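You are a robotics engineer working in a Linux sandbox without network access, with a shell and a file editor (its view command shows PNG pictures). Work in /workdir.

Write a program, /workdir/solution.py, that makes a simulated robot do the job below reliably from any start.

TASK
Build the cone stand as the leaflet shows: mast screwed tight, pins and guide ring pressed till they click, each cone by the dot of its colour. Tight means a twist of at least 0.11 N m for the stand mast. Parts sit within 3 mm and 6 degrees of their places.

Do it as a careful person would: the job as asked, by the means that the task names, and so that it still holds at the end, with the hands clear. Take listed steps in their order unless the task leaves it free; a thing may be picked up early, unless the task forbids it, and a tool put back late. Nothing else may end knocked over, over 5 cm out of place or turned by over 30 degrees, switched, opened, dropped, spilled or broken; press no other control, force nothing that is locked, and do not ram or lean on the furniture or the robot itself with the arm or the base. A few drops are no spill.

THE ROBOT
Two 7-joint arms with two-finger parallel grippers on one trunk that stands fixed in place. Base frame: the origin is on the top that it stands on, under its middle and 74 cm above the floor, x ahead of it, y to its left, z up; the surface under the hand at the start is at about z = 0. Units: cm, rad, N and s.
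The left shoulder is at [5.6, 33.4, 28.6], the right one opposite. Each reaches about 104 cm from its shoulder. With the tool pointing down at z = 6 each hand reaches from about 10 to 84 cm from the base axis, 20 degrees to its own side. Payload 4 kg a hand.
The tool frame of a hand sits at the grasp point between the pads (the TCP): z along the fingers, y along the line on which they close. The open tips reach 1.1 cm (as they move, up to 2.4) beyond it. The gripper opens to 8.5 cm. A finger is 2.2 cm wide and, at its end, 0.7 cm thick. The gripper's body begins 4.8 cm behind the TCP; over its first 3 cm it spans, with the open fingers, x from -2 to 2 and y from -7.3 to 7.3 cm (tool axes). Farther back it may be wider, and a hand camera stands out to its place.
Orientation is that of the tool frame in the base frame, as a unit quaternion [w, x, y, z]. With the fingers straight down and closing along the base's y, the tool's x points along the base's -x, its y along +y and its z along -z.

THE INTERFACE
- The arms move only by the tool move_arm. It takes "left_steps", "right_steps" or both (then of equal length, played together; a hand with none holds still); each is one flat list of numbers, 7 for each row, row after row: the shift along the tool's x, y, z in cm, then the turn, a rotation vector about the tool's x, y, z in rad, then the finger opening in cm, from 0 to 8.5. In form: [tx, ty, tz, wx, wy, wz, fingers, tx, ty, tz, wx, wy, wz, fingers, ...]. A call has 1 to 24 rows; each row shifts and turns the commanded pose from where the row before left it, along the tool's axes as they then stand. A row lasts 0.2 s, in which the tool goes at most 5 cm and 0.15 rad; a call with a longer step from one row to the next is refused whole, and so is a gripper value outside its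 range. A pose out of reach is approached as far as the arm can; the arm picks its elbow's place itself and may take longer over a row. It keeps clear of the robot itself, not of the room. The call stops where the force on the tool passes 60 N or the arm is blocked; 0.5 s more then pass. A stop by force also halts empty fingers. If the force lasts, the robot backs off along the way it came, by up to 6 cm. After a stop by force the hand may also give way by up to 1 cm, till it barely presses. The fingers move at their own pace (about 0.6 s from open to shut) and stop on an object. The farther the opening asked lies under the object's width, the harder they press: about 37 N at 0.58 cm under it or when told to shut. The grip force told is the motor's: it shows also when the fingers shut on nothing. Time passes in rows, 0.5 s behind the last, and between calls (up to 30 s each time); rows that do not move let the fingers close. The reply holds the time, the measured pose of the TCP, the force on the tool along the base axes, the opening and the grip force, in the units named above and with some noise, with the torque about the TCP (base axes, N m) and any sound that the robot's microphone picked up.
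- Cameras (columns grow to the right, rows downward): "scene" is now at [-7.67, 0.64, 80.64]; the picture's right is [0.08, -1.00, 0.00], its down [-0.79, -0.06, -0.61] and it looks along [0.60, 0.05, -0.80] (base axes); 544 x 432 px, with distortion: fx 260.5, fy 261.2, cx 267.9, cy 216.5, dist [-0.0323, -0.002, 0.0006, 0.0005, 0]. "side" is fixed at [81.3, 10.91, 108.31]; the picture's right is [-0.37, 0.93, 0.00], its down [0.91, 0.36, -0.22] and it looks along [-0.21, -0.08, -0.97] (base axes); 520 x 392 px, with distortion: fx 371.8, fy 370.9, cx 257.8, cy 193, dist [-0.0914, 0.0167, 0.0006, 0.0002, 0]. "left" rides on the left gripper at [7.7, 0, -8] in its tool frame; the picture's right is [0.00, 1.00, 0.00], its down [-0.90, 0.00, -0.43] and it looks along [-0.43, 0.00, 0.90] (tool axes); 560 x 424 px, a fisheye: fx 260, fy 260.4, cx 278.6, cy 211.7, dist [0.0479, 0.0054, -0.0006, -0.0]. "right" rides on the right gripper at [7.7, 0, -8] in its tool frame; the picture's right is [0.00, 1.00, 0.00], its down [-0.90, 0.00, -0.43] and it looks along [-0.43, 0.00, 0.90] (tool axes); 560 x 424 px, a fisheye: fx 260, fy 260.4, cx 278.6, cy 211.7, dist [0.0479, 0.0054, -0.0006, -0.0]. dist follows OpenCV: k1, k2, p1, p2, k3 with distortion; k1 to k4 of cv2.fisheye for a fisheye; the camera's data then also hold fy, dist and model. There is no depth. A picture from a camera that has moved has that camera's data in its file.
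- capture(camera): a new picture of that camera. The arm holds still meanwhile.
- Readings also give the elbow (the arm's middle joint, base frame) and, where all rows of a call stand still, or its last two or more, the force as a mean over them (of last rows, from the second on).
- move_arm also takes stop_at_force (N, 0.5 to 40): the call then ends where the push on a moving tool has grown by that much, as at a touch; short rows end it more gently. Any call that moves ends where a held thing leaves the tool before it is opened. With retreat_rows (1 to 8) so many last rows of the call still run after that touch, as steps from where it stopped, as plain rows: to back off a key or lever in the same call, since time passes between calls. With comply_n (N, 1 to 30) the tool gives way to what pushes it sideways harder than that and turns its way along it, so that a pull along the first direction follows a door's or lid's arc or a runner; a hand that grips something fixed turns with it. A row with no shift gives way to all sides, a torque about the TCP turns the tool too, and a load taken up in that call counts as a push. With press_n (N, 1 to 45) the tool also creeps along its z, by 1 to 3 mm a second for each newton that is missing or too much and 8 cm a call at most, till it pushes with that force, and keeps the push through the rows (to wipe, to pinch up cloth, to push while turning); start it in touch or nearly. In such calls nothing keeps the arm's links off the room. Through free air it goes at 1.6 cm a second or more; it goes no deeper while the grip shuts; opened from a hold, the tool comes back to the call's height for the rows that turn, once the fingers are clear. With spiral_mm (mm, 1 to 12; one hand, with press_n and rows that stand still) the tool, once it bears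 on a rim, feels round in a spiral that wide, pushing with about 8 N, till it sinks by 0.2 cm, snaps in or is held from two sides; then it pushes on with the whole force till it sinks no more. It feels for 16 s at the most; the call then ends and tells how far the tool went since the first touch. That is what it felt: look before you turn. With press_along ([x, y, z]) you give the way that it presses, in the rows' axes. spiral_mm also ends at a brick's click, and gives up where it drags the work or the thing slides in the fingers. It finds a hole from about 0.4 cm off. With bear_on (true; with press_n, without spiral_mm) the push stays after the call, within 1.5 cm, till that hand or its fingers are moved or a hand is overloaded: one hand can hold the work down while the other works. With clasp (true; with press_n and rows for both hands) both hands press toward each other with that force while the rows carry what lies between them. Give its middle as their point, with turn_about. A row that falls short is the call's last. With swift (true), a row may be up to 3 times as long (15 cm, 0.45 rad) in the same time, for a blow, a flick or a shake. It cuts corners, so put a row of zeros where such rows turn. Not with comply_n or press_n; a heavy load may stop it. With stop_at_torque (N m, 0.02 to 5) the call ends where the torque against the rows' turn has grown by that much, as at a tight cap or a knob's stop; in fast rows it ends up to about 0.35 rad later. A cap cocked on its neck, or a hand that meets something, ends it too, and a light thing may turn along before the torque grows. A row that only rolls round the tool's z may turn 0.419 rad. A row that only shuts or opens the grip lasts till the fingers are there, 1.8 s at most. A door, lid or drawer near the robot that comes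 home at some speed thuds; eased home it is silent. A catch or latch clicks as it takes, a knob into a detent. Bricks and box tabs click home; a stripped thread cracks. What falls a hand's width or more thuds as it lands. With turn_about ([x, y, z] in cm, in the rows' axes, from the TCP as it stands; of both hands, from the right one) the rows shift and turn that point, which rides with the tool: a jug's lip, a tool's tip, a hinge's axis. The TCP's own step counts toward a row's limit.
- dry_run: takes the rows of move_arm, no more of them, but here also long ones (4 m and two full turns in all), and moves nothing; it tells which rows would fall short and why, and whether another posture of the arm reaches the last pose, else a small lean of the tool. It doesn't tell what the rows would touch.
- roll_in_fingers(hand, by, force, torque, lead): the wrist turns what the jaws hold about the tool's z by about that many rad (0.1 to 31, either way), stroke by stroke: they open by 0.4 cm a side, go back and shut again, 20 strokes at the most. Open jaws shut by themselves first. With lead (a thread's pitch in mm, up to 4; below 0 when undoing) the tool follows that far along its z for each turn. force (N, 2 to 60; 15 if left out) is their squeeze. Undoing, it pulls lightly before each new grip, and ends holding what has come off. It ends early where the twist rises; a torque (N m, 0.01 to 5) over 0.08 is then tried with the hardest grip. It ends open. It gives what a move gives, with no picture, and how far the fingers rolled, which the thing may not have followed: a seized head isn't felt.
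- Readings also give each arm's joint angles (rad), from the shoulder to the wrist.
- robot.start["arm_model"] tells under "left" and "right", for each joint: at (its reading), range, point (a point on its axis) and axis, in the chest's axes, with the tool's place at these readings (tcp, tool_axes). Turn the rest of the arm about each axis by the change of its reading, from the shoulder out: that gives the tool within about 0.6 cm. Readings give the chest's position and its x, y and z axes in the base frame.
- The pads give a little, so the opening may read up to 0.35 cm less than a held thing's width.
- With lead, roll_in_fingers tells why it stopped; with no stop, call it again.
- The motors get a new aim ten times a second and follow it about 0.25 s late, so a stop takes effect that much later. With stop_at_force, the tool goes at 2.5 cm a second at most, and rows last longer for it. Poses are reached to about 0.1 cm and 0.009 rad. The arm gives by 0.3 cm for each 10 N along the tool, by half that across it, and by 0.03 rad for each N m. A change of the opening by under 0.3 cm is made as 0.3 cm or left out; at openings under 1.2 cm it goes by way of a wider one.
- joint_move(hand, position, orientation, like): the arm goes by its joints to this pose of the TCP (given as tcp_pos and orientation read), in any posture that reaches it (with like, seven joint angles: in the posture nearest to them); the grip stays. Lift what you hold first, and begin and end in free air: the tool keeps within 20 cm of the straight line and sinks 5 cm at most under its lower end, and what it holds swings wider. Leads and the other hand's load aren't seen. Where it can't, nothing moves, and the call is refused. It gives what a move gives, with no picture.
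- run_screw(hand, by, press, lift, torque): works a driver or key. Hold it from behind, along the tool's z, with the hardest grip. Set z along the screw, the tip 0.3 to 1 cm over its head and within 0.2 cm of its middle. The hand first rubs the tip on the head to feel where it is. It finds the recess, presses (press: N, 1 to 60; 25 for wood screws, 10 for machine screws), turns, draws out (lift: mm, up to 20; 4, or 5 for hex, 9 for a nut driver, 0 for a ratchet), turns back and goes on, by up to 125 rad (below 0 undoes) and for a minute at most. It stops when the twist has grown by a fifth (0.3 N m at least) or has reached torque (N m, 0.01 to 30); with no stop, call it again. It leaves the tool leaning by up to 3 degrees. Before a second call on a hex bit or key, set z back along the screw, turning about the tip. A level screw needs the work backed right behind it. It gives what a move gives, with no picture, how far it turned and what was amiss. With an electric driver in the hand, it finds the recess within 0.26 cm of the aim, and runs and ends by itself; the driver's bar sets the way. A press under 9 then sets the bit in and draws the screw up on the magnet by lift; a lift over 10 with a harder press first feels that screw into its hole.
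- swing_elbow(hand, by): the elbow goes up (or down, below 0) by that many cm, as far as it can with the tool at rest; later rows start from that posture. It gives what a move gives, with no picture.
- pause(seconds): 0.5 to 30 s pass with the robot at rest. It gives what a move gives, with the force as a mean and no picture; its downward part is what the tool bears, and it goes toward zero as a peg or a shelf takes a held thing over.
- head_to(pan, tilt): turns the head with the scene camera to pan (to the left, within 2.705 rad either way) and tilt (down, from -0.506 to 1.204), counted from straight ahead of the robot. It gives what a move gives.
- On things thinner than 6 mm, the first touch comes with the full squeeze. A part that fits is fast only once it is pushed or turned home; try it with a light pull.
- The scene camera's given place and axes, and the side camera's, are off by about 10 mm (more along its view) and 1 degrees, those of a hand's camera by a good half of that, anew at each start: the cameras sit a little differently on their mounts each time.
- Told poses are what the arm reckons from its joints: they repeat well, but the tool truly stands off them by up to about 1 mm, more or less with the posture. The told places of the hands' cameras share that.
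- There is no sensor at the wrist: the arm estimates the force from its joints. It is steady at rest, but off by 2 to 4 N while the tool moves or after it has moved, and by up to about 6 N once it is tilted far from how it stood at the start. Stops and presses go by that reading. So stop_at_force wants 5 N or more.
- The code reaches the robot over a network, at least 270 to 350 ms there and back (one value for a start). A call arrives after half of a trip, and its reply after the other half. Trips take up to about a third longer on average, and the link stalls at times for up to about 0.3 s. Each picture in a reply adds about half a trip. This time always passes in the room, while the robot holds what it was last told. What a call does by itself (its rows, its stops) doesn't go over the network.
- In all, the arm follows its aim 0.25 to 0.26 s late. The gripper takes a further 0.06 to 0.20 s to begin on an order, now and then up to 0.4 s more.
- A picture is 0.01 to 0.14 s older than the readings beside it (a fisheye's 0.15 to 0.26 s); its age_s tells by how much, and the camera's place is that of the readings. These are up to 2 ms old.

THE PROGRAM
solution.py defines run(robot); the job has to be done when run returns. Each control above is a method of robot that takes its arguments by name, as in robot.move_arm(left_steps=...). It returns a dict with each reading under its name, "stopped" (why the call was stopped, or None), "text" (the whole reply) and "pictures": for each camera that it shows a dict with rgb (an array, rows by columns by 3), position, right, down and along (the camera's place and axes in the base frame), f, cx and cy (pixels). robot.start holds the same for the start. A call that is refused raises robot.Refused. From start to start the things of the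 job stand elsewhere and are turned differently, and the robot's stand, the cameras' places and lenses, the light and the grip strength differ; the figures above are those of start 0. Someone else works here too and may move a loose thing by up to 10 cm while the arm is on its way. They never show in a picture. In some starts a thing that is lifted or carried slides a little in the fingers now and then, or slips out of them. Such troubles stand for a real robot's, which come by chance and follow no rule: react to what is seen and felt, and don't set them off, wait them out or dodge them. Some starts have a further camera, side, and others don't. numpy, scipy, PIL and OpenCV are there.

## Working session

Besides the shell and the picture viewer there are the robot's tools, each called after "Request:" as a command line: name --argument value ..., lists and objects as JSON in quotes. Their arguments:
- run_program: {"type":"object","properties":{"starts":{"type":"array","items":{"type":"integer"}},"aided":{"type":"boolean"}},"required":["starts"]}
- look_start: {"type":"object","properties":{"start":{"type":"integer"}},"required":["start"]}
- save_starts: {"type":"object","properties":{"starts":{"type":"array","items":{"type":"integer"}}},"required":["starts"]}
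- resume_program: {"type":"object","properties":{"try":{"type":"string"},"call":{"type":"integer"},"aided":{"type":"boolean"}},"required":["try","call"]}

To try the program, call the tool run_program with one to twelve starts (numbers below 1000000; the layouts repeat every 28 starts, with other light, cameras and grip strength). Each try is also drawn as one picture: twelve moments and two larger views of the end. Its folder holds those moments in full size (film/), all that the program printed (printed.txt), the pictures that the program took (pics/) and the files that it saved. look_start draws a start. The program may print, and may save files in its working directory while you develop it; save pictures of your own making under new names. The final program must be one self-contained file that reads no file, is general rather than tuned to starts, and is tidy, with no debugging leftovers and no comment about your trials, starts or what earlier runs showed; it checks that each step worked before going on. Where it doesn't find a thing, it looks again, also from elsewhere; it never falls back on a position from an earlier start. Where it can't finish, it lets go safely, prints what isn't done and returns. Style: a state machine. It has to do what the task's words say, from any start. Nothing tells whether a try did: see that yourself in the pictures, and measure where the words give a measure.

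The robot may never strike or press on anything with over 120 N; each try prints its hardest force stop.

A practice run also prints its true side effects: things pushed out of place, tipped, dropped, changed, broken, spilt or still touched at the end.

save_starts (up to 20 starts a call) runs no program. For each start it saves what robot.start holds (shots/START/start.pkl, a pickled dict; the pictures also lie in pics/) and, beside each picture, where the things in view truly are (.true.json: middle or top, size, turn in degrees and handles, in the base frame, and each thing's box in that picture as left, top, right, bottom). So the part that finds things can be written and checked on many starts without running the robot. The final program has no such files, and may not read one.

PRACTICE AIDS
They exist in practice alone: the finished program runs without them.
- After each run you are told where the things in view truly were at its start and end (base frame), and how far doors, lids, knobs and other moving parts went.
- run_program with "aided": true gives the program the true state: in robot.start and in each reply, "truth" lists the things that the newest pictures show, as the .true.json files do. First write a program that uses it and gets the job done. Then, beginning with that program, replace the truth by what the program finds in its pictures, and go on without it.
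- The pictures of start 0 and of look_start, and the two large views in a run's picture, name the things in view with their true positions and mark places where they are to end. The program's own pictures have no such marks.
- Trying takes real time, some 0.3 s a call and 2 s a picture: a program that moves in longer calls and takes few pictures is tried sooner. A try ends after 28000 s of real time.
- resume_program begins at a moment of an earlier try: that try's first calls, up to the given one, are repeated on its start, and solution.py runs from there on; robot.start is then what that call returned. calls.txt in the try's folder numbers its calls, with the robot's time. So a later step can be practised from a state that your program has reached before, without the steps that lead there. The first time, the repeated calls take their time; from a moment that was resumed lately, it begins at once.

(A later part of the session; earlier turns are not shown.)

```bash
cd /workdir; wc -l src/*.py; cat src/g_job.py
```

```text
   298 src/a_geometry.py
   394 src/b_vision.py
   204 src/c_search.py
   245 src/d_planning.py
   185 src/e_hand.py
   381 src/f_bench.py
   529 src/g_job.py
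  2236 total


# ---------------------------------------------------------------------------- the job

MAST_TORQUE = 0.22
THREAD_PITCH_MM = 1.25
SETBACKS_PER_PART = 7
CALIBRATION_VIEWS = ((0, 30, 0), (-1.9, 27, 12), (-0.9, 23, -8), (0, 29, 14), (0.9, 23, 8), (1.9, 27, -12))


class Job:
    """The state machine. Each state does one step, checks it and returns the next state."""

    def __init__(self, robot):
        self.link = Link(robot)
        self.hands = [Hand(self.link, name) for name in ("left", "right")]
        self.bench = Bench(self.hands)
        self.slots = self.slot = self.plan = self.hand = None
        self.focus = None                   # where a part went missing
        self.base_lost = False
        self.views = []
        self.setbacks = collections.Counter()
        self.misses = 0                     # failed attempts with the part in its present grasp

    def run(self):
        state = self.overlook
        while state:
            try:
                state = state()
            except Setback as setback:
                print(f"{state.__name__}: {setback}")
                self.setbacks[self.slot] += 1
                state = self.recover if self.setbacks[self.slot] <= SETBACKS_PER_PART else self.give_up

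    def open_slots(self):
        filled = [part.slot for part in self.bench.parts]
        return [slot for slot in self.slots if slot not in filled]

    # ---- finding things

    def overlook(self):
        """Moves the arms out of the head camera's way and finds the base and the leaflet."""
        for hand in self.hands:
            hand.shift(max(32 - hand.pose.p[2], 0) * Z)
        for hand in self.hands:
            self.bench.park(hand)
        for pan, tilt in ((0, 1.05), (0.45, 0.9), (-0.45, 0.9)):
            self.link.call("head_to", pan=pan, tilt=tilt)
            view = View(self.link.picture("scene"))
            base, score = find_base(view, 50 * X, 45)
            leaflet, match = find_leaflet(view, base)
            if score > 0.4 and match > 0.4:
                self.bench.overview, self.bench.base, self.bench.leaflet = view, base, leaflet
                self.bench.unseen = 10.5
                return self.calibrate
        raise Setback("the base and the leaflet are not to be seen")

    def calibrate(self):
        """Finds each hand camera's place on its tool, and the base's pose, from views of the base."""
        bench, self.views = self.bench, []
        rough = bench.base
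        for hand in self.hands:
            views, sightings = [], []
            for twist, distance, aside in CALIBRATION_VIEWS:
                view = bench.look_at(bench.base.p, distance, hand, twist, aside * hand.side)
                found = view and sight_base(view, refind_base(view, bench.base))
                if found:
                    bench.base = found[0]
                    views.append(view)
                    sightings.append(found[1])
            if len(views) < 4:
                raise Setback(f"the {hand.name} camera does not make out the base")
            mount, base, errors = fit_mount(views, sightings, bench.base)
            if max(errors) > 1.2:
                raise Setback("the views of the base do not agree")
            hand.mount, bench.base = mount, base
            for view in views:
                view.remount(mount)
            self.views += views
        eye = bench.overview.camera.p
        bench.overview.camera = bench.overview.camera.turned(swing(rough.p - eye, bench.base.p - eye), eye)
        bench.leaflet = find_leaflet(bench.overview, bench.base)[0]
        self.slots = leaflet_slots(dot_colours(self.views, bench.base))
        return self.survey

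    def survey(self):
        """Looks at the focus, then over the whole table and again from elsewhere, until no part is missing."""
        bench, rounds = self.bench, []
        if self.focus is not None:
            rounds.append([(self.focus + 7 * heading(2.5 * twist), twist) for twist in (-1.6, -0.5, 0.5, 1.6)])
        for xs, ys in (((24, 48, 72), (-46, -23, 0, 23, 46)), ((16, 38, 60, 78), (-35, -12, 12, 35))):
            aims = filter(bench.beside_leaflet, (vec(x, y, 0) for x in xs for y in ys))
            rounds.append([(aim, None) for aim in sorted(aims, key=bearing)])
        views, self.views, self.focus = self.views, [], None
        for aims in rounds:
            views += filter(None, [bench.look_at(aim, 34, twist=twist) for aim, twist in aims])
            if self.slot:
                bench.search_slot(views, self.slot)
            bench.update(views)
            if bench.complete():
                break
        bench.unseen = -9.0
        return self.choose

    def relocate(self):
        """Finds the base again after it has been moved."""
        bench = self.bench
        bench.unseen = 25.0
        for hand in self.hands:
            top = max(28 - (hand.body()[:len(hand.tool_balls()), 2]).min(), 0)
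            hand.shift(top * Z)
        for hand in self.hands:
            bench.park(hand)
        free = next(hand for hand in self.hands if not hand.load)
        for twist, aside in ((0, 0), (-1.5, 10), (1.5, -10), (-0.7, -14), (0.7, 14)):
            view = bench.look_at(bench.base.p, 42, free, twist, aside)
            if view and bench.spot_base(view):
                self.base_lost, bench.unseen = False, -9.0
                return self.onward() if bench.other(free).load else self.survey
        raise Setback("the base is not to be seen")

    # ---- fetching a part

    def choose(self):
        """Picks the next slot in the leaflet's order, and a part and a grasp for it."""
        bench, slots = self.bench, self.open_slots()
        if not slots:
            return self.inspect
        slots = [slot for slot in slots if slot.step == slots[0].step]
        slots.sort(key=lambda slot: -norm(slot.pose(bench.base).p))
        options = [(slot, [part]) for slot in slots for part in bench.loose() if slot.holds(part, bench.base)]
        options += [(slot, [part for part in bench.loose() if part.kind is slot.kind]) for slot in slots]
        plans = ((slot, fetching_plan(bench, slot, parts)) for slot, parts in options)
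        detours = ((slot, clearing_plan(bench, slot, part)) for slot, parts in options[-1:] for part in parts
                   if self.setbacks[slot] < SETBACKS_PER_PART)
        for slot, plan in itertools.chain(plans, detours):
            if plan:
                self.link.clicked &= slot is self.slot and slot.holds(plan.part, bench.base)
                self.slot, self.plan, self.hand, self.misses = slot, plan, plan.hand, 0
                return self.approach
        raise Setback(f"no {slots[0].kind.name} is found within reach")

    def approach(self):
        """Goes above the part and makes sure that it and its neighbours are where they were seen."""
        bench, hand, plan = self.bench, self.hand, self.plan
        bench.park(bench.other(hand))
        if hand.wound_up:
            bench.park(hand)
        hand.asked = plan.part.kind.opening
        bench.travel(hand, plan.pick.shifted(plan.rise))
        view, others = hand.look(), bench.others(plan.part)
        self.focus = plan.part.centre * [1, 1, 0]
        part, share = fit_resting([view], plan.part, others, 0.3)
        if share < 0.4 or presence([view], part, others)[1] < 0.5:
            bench.parts = others
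            raise Setback(f"the {part.kind.name} is not where it was")
        for other in bench.loose():
            seen, fill = presence([view], other, bench.others(other))
            if norm(other.centre - part.centre) < 18 and seen > 0.9 and fill < 0.25:
                bench.parts.remove(other)
                raise Setback(f"a {other.kind.name} nearby is not where it was")
        plan.pick = part.pose @ plan.part.pose.inverse() @ plan.pick
        plan.part.pose = part.pose
        return self.grasp

    def grasp(self):
        bench, hand, plan = self.bench, self.hand, self.plan
        kind = plan.part.kind
        hand.glide(plan.pick.shifted(plan.rise))
        if hand.shift(plan.pick.p + 0.15 * Z - hand.pose.p, 0.5, stop_at_force=9):
            raise Setback(f"the fingers met something on their way to the {kind.name}")
        hand.centre(0 * Z, plan.pick.p)
        if not hand.closes_on(kind.width(plan.height)):
            raise Setback(f"the fingers closed to {hand.opening} cm, not on the {kind.name}")
        bench.parts.remove(plan.part)
        held = hand.pose.inverse() @ plan.part.pose
        hand.load = Part(kind, held.shifted(-held.at(plan.height)[1] * Y))
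        if self.slot.holds(plan.part, bench.base):
            return self.steady if kind is MAST else self.align
        hand.shift(min(plan.rise[2], 5) * Z, 1.2)
        return self.onward()

    def onward(self):
        """The state that takes the part in hand further."""
        return self.hand_over if self.plan.passing else self.set_aside if self.plan.setting else self.carry

    def set_aside(self):
        """Sets a part down on the bare table, so that it or its neighbour is easier to take."""
        hand = self.hand
        self.setbacks[self.slot] += 1
        self.bench.travel(hand, self.plan.setting.shifted(5 * Z))
        hand.glide(self.plan.setting)
        hand.shift(-(SETTING_GAP + 0.5) * Z, 0.15, stop_at_force=6)
        self.focus = hand.carried.centre * [1, 1, 0]
        self.let_go(hand.carried)
        return self.survey

    def fit_load(self, hand, views):
        """Refits the part in a hand. Gives it, the share of matching outline and whether it has slid."""
        tool = next(view.tool for view in views if view.hand is hand)
        part, share, slid = fit_held(views, Part(hand.load.kind, tool @ hand.load.pose), tool, self.bench.parts)
        return Part(part.kind, tool.inverse() @ part.pose), share, slid

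    def hand_over(self):
        """Passes the mast from the hand that has it by its middle to the one that will screw it in."""
        bench, giver, taker = self.bench, self.hand, self.bench.other(self.hand)
        give, take = self.plan.passing
        bench.travel(giver, give)
        taker.asked = MAST.opening
        bench.travel(taker, take.shifted(-5.5 * take.axis))
        views = [giver.look(), taker.look()]
        giver.load, share, _ = self.fit_load(giver, views)
        if share < 0.3:
            raise Setback("the mast is not in the fingers as it was taken")
        mast = giver.carried.pose
        take = take.turned(swing(-take.axis, mast.axis), take.p)
        take = Pose(mast.at(grasp_pose(MAST, MAST.grip_height, 0.0).p[2]), take.R)
        taker.glide(take.shifted(-5.5 * take.axis))
        if taker.shift(take.p - taker.pose.p, 0.5, stop_at_force=9):
            raise Setback("the fingers met the mast's head")
        taker.centre(0 * Z, take.p)
        if not taker.closes_on(MAST.grip_width):
            raise Setback("the second hand missed the mast")
        taker.load, giver.load = Part(MAST, taker.pose.inverse() @ giver.carried.pose), None
        self.hand, self.plan.passing = taker, None
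        giver.grip(MAST.opening)
        giver.shift(-6 * giver.pose.axis)
        taker.load = self.fit_load(taker, [giver.look(), taker.look()])[0]
        return self.carry

    # ---- building it in

    def hover(self, slot):
        bench, hand = self.bench, self.hand
        bench.park(bench.other(hand))
        cost, pose = placing(bench, hand, slot, hand.load.pose.inverse())
        if np.isinf(cost):
            raise Setback(f"the {slot.kind.name} can't be brought to its place in this grasp")
        bench.travel(hand, pose.shifted(slot.travel()))

    def carry(self):
        self.hover(self.slot)
        return self.examine

    def side_view(self, first, aim):
        """The other hand's view of a point near the base, placed so that both views agree on the base."""
        bench, covers = self.bench, [self.hand.carried] if self.hand.load else []
        view = bench.look_across(aim, first)
        base = view and bench.base_in(view, covers, self.slot.kind is RING)
        if base:
            view.camera = bench.base @ base.inverse() @ view.camera
        return view

    def examine(self):
        """Measures the base and the part in one picture, and in case of doubt also from the side."""
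        bench, hand, kind = self.bench, self.hand, self.slot.kind
        view = hand.look()
        if not bench.track_base(view, [hand.carried], kind is RING):
            self.base_lost = True
            raise Setback("the base is not where it was")
        load, share, doubt = (hand.load, 1, True) if kind in (MAST, PIN) else self.fit_load(hand, [view])
        side = (doubt or self.misses or share < 0.5) and self.side_view(view, hand.carried.pose.at(0.5))
        if side:
            load, share, _ = self.fit_load(hand, [view, side])
        if share < 0.2:
            raise Setback(f"the {kind.name} is not in the fingers as it was taken")
        hand.load = load
        if side and self.misses and kind is HOLDER:
            self.slot.lean = bench.pin_lean([view, side], self.slot, [hand.carried])
        return self.steady if kind is MAST else self.align

    def steady(self):
        """The free hand pins the base down with its fingertips, so that it doesn't turn with the mast."""
        bench, helper = self.bench, self.bench.other(self.hand)
        pose = steadying_pose(bench, helper)
        if pose is None:
            raise Setback("the free hand can't reach the base")
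        helper.asked = 0
        bench.travel(helper, pose.shifted(3.5 * Z))
        if not helper.shift(-4.5 * Z, 0.3, stop_at_force=6):
            raise Setback("the free hand does not meet the base")
        helper.press(14, 8, bear_on=True)
        bench.track_base(self.hand.look(), [self.hand.carried])
        return self.align

    def engaged(self):
        """Whether the part in hand has entered its slot."""
        return self.link.clicked or self.slot.holds(self.hand.carried, self.bench.base)

    def align(self):
        """Brings the part upright and in line with its slot, just over it unless it is in already."""
        hand, slot, base = self.hand, self.slot, self.bench.base
        part, place = hand.carried.pose, slot.pose(base, slot.entry + 0.7).p + slot.lean
        if self.engaged():
            place = slot.pose(base, self.height()).p
        if place[2] > part.p[2]:
            hand.shift((place[2] - part.p[2]) * Z, 0.5)
        part = Pose(place, turn(swing(part.axis, Z)) @ part.R)
        if slot.kind is RING:
            part = part.turned(wrap(base.yaw - part.yaw, np.pi / 2) * Z, part.p)
        hand.glide(part @ hand.load.pose.inverse(), 1.0)
        hand.centre(hand.load.pose.p, part.p)
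        return self.insert if self.engaged() else self.enter

    def height(self):
        return self.hand.carried.pose.p[2]

    def lower(self, floor):
        """Lowers the part until it bears on something, or down to this height."""
        for force in (6, 8, 10):
            before = self.height()
            self.hand.shift(min(floor - before, -0.1) * Z, 0.33, stop_at_force=force)
            if self.height() < floor + 1.3 or self.height() > before - 0.7:
                break

    def enter(self):
        """Lowers the part slowly into the mouth of its slot, with a push only if it is held firmly."""
        hand, slot, firm = self.hand, self.slot, self.slot.kind not in TAPERED
        hand.shift((slot.entry - 0.8 - self.height()) * Z, 0.12, stop_at_force=6)
        if self.height() > slot.entry - 0.45 and firm:
            hand.press(12)
        if self.height() > slot.entry - 0.45 and self.misses >= (1 if firm else 2):
            hand.press(9, spiral_mm=3)
        if self.height() > slot.entry - 0.35 and not self.link.clicked:
            hand.ease()
            raise Setback(f"the {slot.kind.name} does not go in")
        if slot.lean.any() and self.height() > slot.seat + 3:
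            hand.shift(-slot.lean - 1.5 * Z, 0.12, stop_at_force=8)
        return self.insert

    def insert(self):
        slot = self.slot
        self.lower(slot.seat - 0.3)
        if self.height() > slot.seat + 1.0 and not self.link.clicked:
            raise Setback(f"the {slot.kind.name} does not go down to its seat")
        return {MAST: self.start_thread, PIN: self.click, RING: self.click}.get(slot.kind, self.settle)

    def settle(self):
        """Centres a part that has play on its seat."""
        bench, hand, kind = self.bench, self.hand, self.slot.kind
        view, held = hand.look(), hand.carried.pose
        bench.track_base(view, [hand.carried])
        held = held.shifted((self.slot.seat - held.p[2]) * Z)
        part, share = fit_part([view], kind, held, bench.parts, [0.15, 0.15, 0.02, 0.005, 0.005, 1e-3])
        if share > 0.55:
            hand.load.pose = view.tool.inverse() @ part.pose
        middle = hand.load.centre
        hand.centre(middle, vec(*self.slot.pose(bench.base).p[:2], hand.pose.apply(middle)[2]))
        return self.release

    def click(self):
        """Presses ever harder until the part clicks, and then right home."""
        hand = self.hand
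        for force in (16, 24, 31, 38, 45):
            if not self.link.clicked:
                hand.press(force)
        if not self.link.clicked:
            hand.shift(0.6 * hand.pressing_way, 0.2, stop_at_force=10)
        hand.press(16)
        return self.release

    def start_thread(self):
        """Gives the mast its first half turn without letting go of it."""
        bench, hand = self.bench, self.hand
        tool, mast = hand.pose, hand.carried.pose
        turns = np.arange(0.14, min(hand.twist(hand.here[None])[0] + 1.9, 3.4), 0.14)
        hand.follow([tool.turned(-angle * mast.axis, mast.p) for angle in turns],
                    press_n=8, stop_at_torque=MAST_TORQUE)
        bench.parts.append(Part(MAST, self.slot.pose(bench.base, self.slot.seat + 0.4)))
        hand.load, self.focus = None, bench.base.p
        hand.grip(3.2)
        return self.tighten

    def tighten(self):
        """Rolls the mast down, with the hand centred on it anew for each turn, until it is tight twice."""
        bench, hand = self.bench, self.hand
        mast, tight = bench.parts[-1], 0
        for _ in range(12):
            view = hand.look()
            bench.track_base(view)
            mast.pose = self.slot.pose(bench.base, mast.pose.p[2])
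            if presence([view], mast, bench.others(mast))[1] < 0.5:
                raise Setback("the mast does not stand on its stud")
            grasp = mast.pose.at(grasp_pose(MAST, MAST.grip_height, 0.0).p[2])
            hand.glide(Pose(grasp, turn(swing(hand.pose.axis, -Z)) @ hand.pose.R))
            hand.centre(0 * Z, grasp)
            reply = self.link.call("roll_in_fingers", hand=hand.name, by=6.5, lead=THREAD_PITCH_MM,
                                   torque=MAST_TORQUE)
            hand.asked, rolled = hand.opening, reply["fingers rolled"]
            mast.pose.p[2] = max(mast.pose.p[2] - rolled * THREAD_PITCH_MM / (20 * np.pi), self.slot.seat)
            tight = tight + 1 if "torque" in str(reply["stopped"]) else 0
            if tight > 1 and rolled < 1.5:
                bench.parts.remove(mast)
                return self.release
        raise Setback("the mast does not get tight")

    def let_go(self, part):
        """Opens the fingers and lifts them clear of the part."""
        hand = self.hand
        hand.ease()
        hand.load = None
        self.bench.parts.append(part)
        hand.grip(part.kind.opening)
        hand.shift((part.top + HEADROOM - hand.pose.p[2]) * Z, 1.5)

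    def release(self):
        part = Part(self.slot.kind, self.slot.pose(self.bench.base))
        part.slot = self.slot
        self.let_go(part)
        if part.kind is MAST:
            self.bench.other(self.hand).shift(4 * Z)
        return self.verify

    def seated(self, part, views, aside, height=0.45):
        """Whether the views show a built-in part in its place, and the part as they show it, if at all."""
        others = self.bench.others(part)
        rise, lean = (0.25, 0.03) if len(views) > 1 else (0.02, 0.006)
        spread = [0.15, 0.15, rise, lean, lean, 0.05 if part.kind is RING else 1e-3]
        fitted, share = fit_part(views, part.kind, part.pose, others, spread)
        seen, fill = presence(views, fitted, others)
        if seen < 0.5:
            return True, part
        if share < 0.3 or fill < 0.4:
            return False, None
        miss = fitted.centre - part.centre
        return norm(miss[:2]) < aside and miss[2] < height and fitted.pose.tilt < 0.08, fitted

    def check_seat(self, part, views, aside, height=0.45):
        """Takes a built-in part for a loose or a missing one unless the views show it in its place."""
        home, fitted = self.seated(part, views, aside, height)
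        if not home:
            self.bench.parts = self.bench.others(part) + [fitted] * bool(fitted)
            self.slot, self.focus = part.slot, None if fitted else part.centre * [1, 1, 0]
            raise Setback(f"the {part.kind.name} is not home")

    def verify(self):
        """Looks at the part just set down; in case of doubt, or if it did not click, also from the side."""
        bench, part, view = self.bench, self.bench.parts[-1], self.hand.look()
        bench.track_base(view, by_mast=part.kind is RING)
        aside = 0.35 if part.kind in (MAST, RING) else 0.2 + 0.04 * self.setbacks[self.slot]
        silent = part.kind in (PIN, RING) and not self.link.clicked
        if silent or not self.seated(part, [view], aside)[0]:
            views = [view, *filter(None, [self.side_view(view, part.centre)])]
            self.check_seat(part, views, aside, 0.2 if silent else 0.45)
        self.focus = None
        return self.choose

    def inspect(self):
        """Checks the finished stand from several sides."""
        bench = self.bench
        sights = [bench.look_at(bench.base.at(8) + 3 * hand.side * Y, 36, hand, twist, aside)
                  for hand in self.hands for twist, aside in ((-1.2, 14), (1.2, -14))]
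        views = list(filter(None, sights))
        for part in bench.built():
            if part.kind not in (PIN, HOLDER):
                self.check_seat(part, views, 0.45)
        return self.finish

    # ---- ending, and what follows a setback

    def recover(self):
        """Gets the hands free, then goes on from what they hold. A part that is in its slot stays there."""
        if self.slots is None:
            return self.overlook
        self.misses += 1
        for hand in self.hands:
            if hand.load and not hand.holding:
                hand.load, self.focus = None, hand.pose.p * [1, 1, 0]
            stays = hand.load and self.engaged() and self.height() < self.slot.seat + 4
            if stays and (self.misses > 2 or self.base_lost):
                self.focus = hand.carried.centre * [1, 1, 0]
                self.let_go(hand.carried)
            elif not hand.load and self.bench.close_by(hand):
                if hand.holding:
                    hand.grip(min(hand.opening + 1.5, 8.5))
                hand.shift(-5 * hand.pose.axis, 0.5, stop_at_force=12)
        if not any(hand.load for hand in self.hands):
            for hand in self.hands:
                hand.asked = 8.5
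            begun = self.slot and any(self.slot.holds(part, self.bench.base) for part in self.bench.loose())
            return self.relocate if self.base_lost else self.choose if begun and self.focus is None else self.survey
        over_slot = norm((self.hand.carried.pose.p - self.slot.pose(self.bench.base).p)[:2]) < 1.5
        if over_slot and self.misses < 4 and not self.base_lost:
            return self.examine
        self.hand.shift(2.5 * Z, 0.5, stop_at_force=12)
        if self.base_lost:
            return self.relocate
        return self.put_back if self.misses > 3 else self.onward()

    def put_back(self):
        """Sets the part down where it was taken from, to take it anew."""
        bench, kind, place = self.bench, self.hand.load.kind, self.plan.part.pose.p
        self.hover(Slot(None, kind, bench.base.local(place), 3.0, 1.0))
        self.lower(-0.3)
        self.focus = place * [1, 1, 0]
        self.let_go(self.hand.carried)
        return self.survey

    def give_up(self):
        """Puts down what is held, takes the hands away and tells what is left to do."""
        steps = [self.put_back] if self.hand and self.hand.load and not self.plan.passing else []
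        for step in steps + [self.withdraw]:
            try:
                step()
            except Setback as setback:
                print(f"give_up: {setback}")
        left = [slot.kind.name for slot in self.open_slots()] if self.slots else ["everything"]
        print("Not done:", ", ".join(left) or "the last check of the stand")
        return None

    def withdraw(self):
        for hand in self.hands:
            if hand.load:
                hand.shift(-hand.carried.bottom * Z, 0.5, stop_at_force=8)
                hand.load = None
            if hand.holding:
                hand.grip(min(hand.opening + 2, 8.5))
                hand.shift(8 * Z)
        for hand in self.hands:
            self.bench.park(hand)

    def finish(self):
        self.withdraw()
        print("The cone stand is built.")
        return None


def run(robot):
    Job(robot).run()
```

```bash
cd /workdir; cat src/f_bench.py
```

```text
# ---------------------------------------------------------------------------- the bench

class Slot:
    """Where a part belongs on the base: the heights of its lower end as it enters and once it is home."""

    def __init__(self, step, kind, place, entry, seat):
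        self.step, self.kind, self.place, self.entry, self.seat = step, kind, place * [1, 1, 0], entry, seat
        self.lean = 0 * Z                   # how far its mouth stands aside, as on a pin that leans

    def pose(self, base, height=None):
        return base @ Pose(self.place + (self.seat if height is None else height) * Z)

    def travel(self):
        """From the seat up to where the part hovers before it goes in."""
        return (self.entry + 2.2 - self.seat) * Z

    def holds(self, part, base):
        """Whether a part is in this slot, or has entered it."""
        place = self.pose(base).local(part.pose.p)
        return (part.kind is self.kind and part.pose.tilt < 0.2 and norm(place[:2]) < 0.6
                and -1.5 < place[2] < self.entry - self.seat - 0.2)


def leaflet_slots(colours):
    return ([Slot(0, MAST, 0 * Z, 3.4, 2.3)]
            + [Slot(1, PIN, hole, BASE_TOP, 0.6) for hole in HOLES]
            + [Slot(2, HOLDER, hole, 9.4, 2.1) for hole in HOLES]
            + [Slot(3, CONES[colour], hole, 9.4, 2.4) for hole, colour in zip(HOLES, colours)]
            + [Slot(4, RING, 0 * Z, 23.5, 22.2)])


class Bench:
    """What is known of the things on the table, and the hands' ways between them."""

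    def __init__(self, hands):
        self.hands = hands
        self.base = self.leaflet = self.overview = None
        self.parts = []
        self.unseen = 27.0                  # height of the tallest thing whose place isn't known
        self.random = np.random.default_rng(0)

    def other(self, hand):
        return self.hands[self.hands[0] is hand]

    def loose(self):
        return [part for part in self.parts if part.slot is None]

    def built(self):
        return [part for part in self.parts if part.slot]

    def others(self, part):
        return [other for other in self.parts if other is not part]

    def complete(self):
        return len(self.parts) + sum(bool(hand.load) for hand in self.hands) >= sum(KIT.values())

    def beside_leaflet(self, point):
        return np.any(abs(self.leaflet.local(point)[:2]) > [21, 9.65])

    def bare_places(self):
        """Places on the table with nothing around them, the most central first."""
        places = vec(*itertools.product(range(28, 64, 5), range(-50, 51, 5), [0]))
        around = places[:, None] + np.vstack([radius * heading(angles(12)) for radius in (2, 4, 6)])
        bare = self.overview.like("table", self.overview.project(around)).mean(1) > 0.93
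        bare &= self.obstacles(self.hands[0], other_parked=True).gaps(np.c_[places, 0 * bare + 3][:, None]) > 4
        return sorted(places[bare], key=lambda place: norm(place - 45 * X))[:24]

    def fingertip_floor(self, part, height):
        """How low the fingertips may go beside a lying part, at this height on its axis."""
        point, (level, rise) = part.pose.at(height), part.kind.lying
        if abs(self.base.local(point)[:2]).max() < BASE_HALF + 1 and point[2] > BASE_TOP + 0.3:
            return BASE_TOP + 0.28
        return np.clip(point[2] - level - height * np.sin(rise), 0, TRAY_FLOOR) + 0.18

    def obstacles(self, hand, without=(), floor=-9.0, other_parked=False, base=True):
        other = self.other(hand)
        body = (other.balls(other.coordinates([other.parking]), gripper_balls(8.5))[0]
                if other_parked else other.body())
        balls = [ROBOT_BALLS, body] + [part.balls for part in self.parts if part not in without]
        blocks = [below(max(floor, self.unseen))]
        if self.leaflet:
            blocks.append(block(self.leaflet.apply(LEAFLET), 1.5))
        if self.base and base:
            plate = np.vstack([BASE_HALF * CORNERS + z * Z for z in (0, BASE_TOP)])
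            blocks.append(block(self.base.apply(plate)))
        return Obstacles(balls, blocks)

    def close_by(self, hand):
        """Whether a hand is down among the things, or next to one."""
        return hand.pose.p[2] < 12 or self.obstacles(hand).gaps(hand.body()) < 1.5

    def travel(self, hand, goal):
        hand.travel(goal, self.obstacles(hand, floor=2.0))

    def park(self, hand):
        if norm(hand.pose.p - hand.parking.p) > 2:
            self.travel(hand, hand.parking)
        if hand.wound_up and not hand.load:
            hand.unwind()

    def view_from(self, hand, poses, costs):
        """The hand's view from the cheapest of these poses that it can get to, or None."""
        for i in np.argsort(costs)[:min(2, np.isfinite(costs).sum())]:
            try:
                self.travel(hand, poses[i])
                return hand.look()
            except NoWay:
                continue
        return None

    def look_at(self, aim, distance, hand=None, twist=None, aside=0.0):
        """A hand camera's view of a point from above, or None if no hand can get there."""
        for hand in [hand] if hand else sorted(self.hands, key=lambda hand: norm(hand.shoulder - aim)):
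            across = unit(np.cross(aim - hand.shoulder, Z))
            poses = hand.viewpoints(aim, distance, np.outer([0, 0.3, 0.6, -0.3, -0.6], across), aside)
            q = hand.coordinates(poses)
            obstacles = self.obstacles(hand, floor=5.0, other_parked=True)
            costs = hand.stance(poses, 0 * Z, hand.tool_balls(), obstacles) + 2 * norm(q[:, 3:5])
            costs += 0.3 * abs(q[:, 5] - hand.here[5]) if twist is None else 3 * abs(hand.twist(q) - twist)
            if np.isfinite(costs.min()):
                if norm((self.other(hand).pose.p - aim)[:2]) < 42:
                    self.park(self.other(hand))
                return self.view_from(hand, poses, costs)
        return None

    def look_across(self, aim, first):
        """The other hand's slanting view of a point, as nearly across the first view as can be, or None."""
        hand = self.other(first.hand)
        across = heading(bearing(aim - hand.shoulder) - np.pi / 2 + vec(0, -0.6, 0.6, -1.2, 1.2))
        poses = hand.viewpoints(aim, 27, np.vstack([lean * across for lean in (0.6, 0.85, 1.05)]))
        obstacles = self.obstacles(hand, floor=2.0)
        sights = unit(np.array([pose.apply(CAMERA_MOUNT.p) for pose in poses]) - aim)
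        lines = aim + sights[:, None] * np.arange(4.5, 24, 1.5)[:, None]
        gaps = obstacles.gaps(np.concatenate([lines, 0 * lines[..., :1]], -1))
        costs = hand.stance(poses, 0 * Z, hand.tool_balls(), obstacles) + 8 * ramp(gaps, 1.2, 0)
        costs += 6 * np.maximum(sights @ unit(first.camera.p - aim), 0.3) ** 2
        costs += 4 * ramp(abs(sights[:, 2] - 0.42), 0.08, 0.3) + 0.5 * self.random.random(len(costs))
        view = self.view_from(hand, poses, costs)
        if view:
            view.mask_gripper(first.tool, first.opening)
            hand.go_back()
        return view

    def move_base(self, base):
        for part in self.built():
            part.pose = base @ self.base.inverse() @ part.pose
        self.base = base

    def base_in(self, view, covers=(), by_mast=False):
        """The base's pose as a view shows it, or None. The mast stands in for marks that are hidden."""
        parts = self.parts + list(covers)
        base, agree = fit_base(view, self.base, parts)
        mast = next((part for part in self.built() if part.kind is MAST), None)
        if mast and (by_mast or agree < 2):
            others = [part for part in parts if part is not mast]
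            start = base @ self.base.inverse() @ mast.pose
            fitted, share = fit_part([view], MAST, start, others, [0.2, 0.2, 0.01, 1e-3, 1e-3, 1e-3])
            seen, fill = presence([view], fitted, others)
            if share > 0.5 and seen > 0.2 and fill > 0.5:
                shift = (fitted.pose.p - start.p) * [1, 1, 0]
                return base.shifted(shift) if by_mast or norm(shift) > 0.25 else base
        return base if agree >= 2 else None

    def track_base(self, view, covers=(), by_mast=False):
        """Refits the base in a view; returns whether it was seen there."""
        base = self.base_in(view, covers, by_mast)
        if base:
            self.move_base(base)
        return bool(base)

    def spot_base(self, view):
        """Searches a view for the base; returns whether it was found."""
        base = refind_base(view, self.base)
        moved = [Part(part.kind, base @ self.base.inverse() @ part.pose) for part in self.built()]
        base, agree = fit_base(view, base, moved)
        if agree >= 3:
            self.move_base(base)
        return agree >= 3

    def pin_lean(self, views, slot, covers):
        """How far the top of the pin under a slot stands aside, as far as the views show it."""
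        pin = next(part for part in in_line(self, slot.pose(self.base)) if part.kind is PIN)
        fitted, share = fit_part(views, PIN, pin.pose, self.others(pin) + covers, [0.2, 0.2, 0.05, 0.05, 0.05, 1e-3])
        return (fitted.pose.at(PIN.length) - pin.pose.at(PIN.length)) * [1, 1, 0] * (share > 0.5)

    def search_slot(self, views, slot):
        """Finds a missing part that has fallen into its slot. A cone or holder may be home that way."""
        if missing(slot.kind, self.parts) and not any(slot.holds(part, self.base) for part in self.parts):
            seat = slot.pose(self.base)
            quality, part = confirmed(views, Part(slot.kind, seat), self.parts)
            if quality and slot.holds(part, self.base):
                self.parts.append(part)
                if slot.kind in TAPERED and norm(part.pose.p - seat.p) < 0.2:
                    part.pose, part.slot = seat, slot

    def update(self, views):
        """Drops the loose parts that are no longer in their places, and searches for what is missing."""
        for part in self.loose():
            others = self.others(part)
            seen, fill = presence(views, part, others)
            quality, again = confirmed(views, part, others) if seen > 1.5 else (0, part)
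            if quality:
                part.pose = again.pose
            elif seen > 1.5 and fill < 0.6:
                self.parts = others
        self.parts = find_parts(views, self.parts, self.beside_leaflet)


# ---------------------------------------------------------------------------- plans

MAST_MIDDLE = 10.2
SETTING_GAP = 1.5
HEADROOM = 3.65                             # of the TCP over a part, for the fingertips to be clear of it


class Plan:
    """How a part is taken, and what is done with it if it can't go straight to its slot."""

    def __init__(self, cost, part, hand, height, grasp, pick):
        self.cost, self.part, self.hand = cost, part, hand
        self.height, self.grasp, self.pick = height, grasp, pick
        self.passing = None                 # to pass it on: the tool poses of the giver and of the taker
        self.setting = None                 # to set it down elsewhere: the tool's pose just above there

    @property
    def rise(self):
        return approach_rise(self.part, self.grasp)


def cheapest(costs, options):
    return (costs.min(), options[costs.argmin()]) if len(options) else (np.inf, None)


def approach_rise(part, grasp):
    """From the grasp up to where the fingertips are above the part."""
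    return max(part.top + HEADROOM - (part.pose @ grasp).p[2], 3.5) * Z if part.upright else 6.0 * Z


def finger_sweep(kind):
    return np.vstack([gripper_balls(kind.grip_width), gripper_balls(kind.opening)])


def in_line(bench, pose):
    """The parts that share a pose's upright axis: those that a part is set onto, or the part itself."""
    return [part for part in bench.parts if part.upright and norm((part.pose.p - pose.p)[:2]) < 0.7]


def placing(bench, hand, slot, grasp):
    """The cost and tool pose of seating a part that is held like this, with the best turn about its axis."""
    kind, seat = slot.kind, slot.pose(bench.base)
    poses = [pose @ grasp for pose in spun(seat, seat_spins(kind))]
    obstacles = bench.obstacles(hand, in_line(bench, seat), other_parked=True)
    costs = hand.stance(poses, slot.travel(), finger_sweep(kind), obstacles)
    if kind is MAST:
        costs += abs(hand.twist(hand.coordinates(poses)) - 1.8)
    return cheapest(costs, poses)


def pickings(bench, hand, part, height, lean, penalty):
    """A plan for each way in which a hand can take a part at this height and lean."""
    obstacles = bench.obstacles(hand, [part] + in_line(bench, part.pose), other_parked=True)
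    floor = 0.0 if part.upright else bench.fingertip_floor(part, height)
    for grasp, poses in grasps(part, height, lean, floor):
        costs = hand.stance(poses, approach_rise(part, grasp), finger_sweep(part.kind), obstacles)
        if np.isfinite(costs.min()):
            yield Plan(costs.min() + penalty, part, hand, height, grasp, poses[costs.argmin()])


def pickings_from_above(bench, hands, part, heights):
    """Plans for taking a part with the fingers about plumb, the easiest first."""
    plumb = 0.0 if part.upright else np.pi / 2
    plans = [plan for hand, height, slant in itertools.product(hands, heights, np.linspace(-0.8, 0.8, 9))
             for plan in pickings(bench, hand, part, height, plumb + slant, 3 * abs(slant) + (height != heights[0]))]
    return sorted(plans, key=lambda plan: plan.cost)


def direct_plan(bench, slot, parts):
    """The easiest way to bring one of these parts to the slot in a single grasp."""
    best = None
    for lean in [0.0] if slot.kind is MAST else sorted(np.arange(-1.25, 1.3, 0.125), key=abs):
        if best and best.cost < 4 * abs(lean):
            break
        for hand, part in itertools.product(bench.hands, parts):
            for plan in pickings(bench, hand, part, part.kind.grip_height, lean, 4 * abs(lean)):
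                if not best or plan.cost < best.cost:
                    plan.cost += placing(bench, hand, slot, plan.grasp)[0]
                if plan.cost < (best.cost if best else np.inf):
                    best = plan
    return best


def setting_plan(bench, part, suits):
    """Moves a part to a place on the bare table that suits. A holder on its side is let fall upright."""
    kind = part.kind
    heights = [kind.grip_height] + [share * kind.length for share in (0.6, 0.8) if not part.upright]
    plans = pickings_from_above(bench, bench.hands, part, heights)[:12]
    tilt = 0.0 if part.upright else 0.45 if kind is HOLDER else np.pi / 2 - kind.lying[1]
    before = slanting(part.pose.p, bearing(part.pose.axis), part.pose.tilt)
    obstacles = {hand: bench.obstacles(hand, other_parked=True) for hand in bench.hands}
    for place, direction in itertools.product(bench.bare_places(), angles(6)):
        after = Part(kind, slanting(0 * Z, direction, tilt))
        after.pose.p = place - vec(*after.centre[:2], after.bottom)
        for plan in plans:
            plan.setting = (after.pose @ before.inverse() @ plan.pick).shifted(SETTING_GAP * Z)
            if plan.hand.stance([plan.setting], 5 * Z, finger_sweep(kind), obstacles[plan.hand])[0] < 4:
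                if suits(after):
                    return plan
                break
    return None


def clearing_plan(bench, slot, part):
    """For a part that can't be taken for its slot: lays it down more handily, or takes a neighbour away."""
    def handy(moved):
        onward = direct_plan(bench, slot, [moved])
        return onward and onward.cost < 10

    def distance(other):
        return norm((other.centre - part.centre)[:2])

    plan = None if part.upright or part.kind is MAST else setting_plan(bench, part, handy)
    for other in sorted(bench.loose(), key=distance):
        if not plan and other.kind in TAPERED and other.upright and 0 < distance(other) < 14:
            plan = setting_plan(bench, other, lambda moved: distance(moved) > 20)
    return plan


def passing_poses(bench, giver, grasp):
    """Both tools' poses for passing the mast on, its head leaning toward the taker, or None."""
    taker, best = bench.other(giver), (np.inf, None)
    second, fingers = grasp_pose(MAST, MAST.grip_height, 0.0), gripper_balls(MAST.opening)
    for x, y, z, veer in itertools.product((52, 44, 58), (6, -4, 14), (19, 25), (0, -0.5, 0.5)):
        frame = slanting(vec(x, y * giver.side, z), veer + taker.side * np.pi / 2, np.pi / 4)
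        frame = frame.shifted(-grasp.p[2] * frame.axis)
        gives = [pose @ grasp for pose in spun(frame, [0, np.pi])]
        give = min(gives, key=lambda pose: pose.axis[2])
        obstacles = bench.obstacles(giver, floor=6.0, other_parked=True)
        cost = giver.stance([give], -7 * give.axis, fingers, obstacles)[0]
        if cost < best[0]:
            obstacles = bench.obstacles(taker, floor=6.0, other_parked=True)
            obstacles.groups.append(giver.balls(giver.coordinates([give]), fingers)[0])
            takes = [pose @ second for pose in spun(frame, angles(12))]
            costs = taker.stance(takes, 5 * frame.axis, fingers, obstacles)
            extra, take = cheapest(costs + 0.3 * abs(taker.twist(taker.coordinates(takes)) - 1), takes)
            if cost + extra < best[0]:
                best = (cost + extra, (give, take))
        if best[0] < 1.2:
            break
    return best[1]


def passing_plan(bench, slot, part):
    """One hand takes the lying mast by its middle, the other takes it over by its head."""
    second = grasp_pose(MAST, MAST.grip_height, 0.0)
    givers = [hand for hand in bench.hands if np.isfinite(placing(bench, bench.other(hand), slot, second)[0])]
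    for plan in pickings_from_above(bench, givers, part, [MAST_MIDDLE]):
        plan.passing = passing_poses(bench, plan.hand, plan.grasp)
        if plan.passing:
            return plan
    return None


def fetching_plan(bench, slot, parts):
    if slot.kind is MAST and parts and not parts[0].upright:
        return passing_plan(bench, slot, parts[0])
    return direct_plan(bench, slot, parts)


def steadying_pose(bench, hand):
    """A pose with the shut fingertips just over the base near an edge, clear of the screwing hand."""
    poses = []
    for angle, veer, roll in itertools.product(angles(4), (0, -0.6, 0.6), (-np.pi / 2, np.pi / 2, 0)):
        R = bench.base.R @ turn((angle + veer) * Z) @ turn(0.55 * Y) @ turn(roll * Z) @ DOWN
        tip = bench.base.apply(7.3 * heading(angle) + BASE_TOP * Z)
        poses.append(Pose(tip + 0.6 * Z - tip_reach(0) * R[:, 2], R))
    obstacles = bench.obstacles(hand, base=False)
    obstacles.groups.append(vec(*[(*(bench.base.p + z * Z), 10.0) for z in (27, 32, 37)]))
    cost, pose = cheapest(hand.stance(poses, 4 * Z, gripper_balls(0), obstacles), poses)
    return pose if np.isfinite(cost) else None
```

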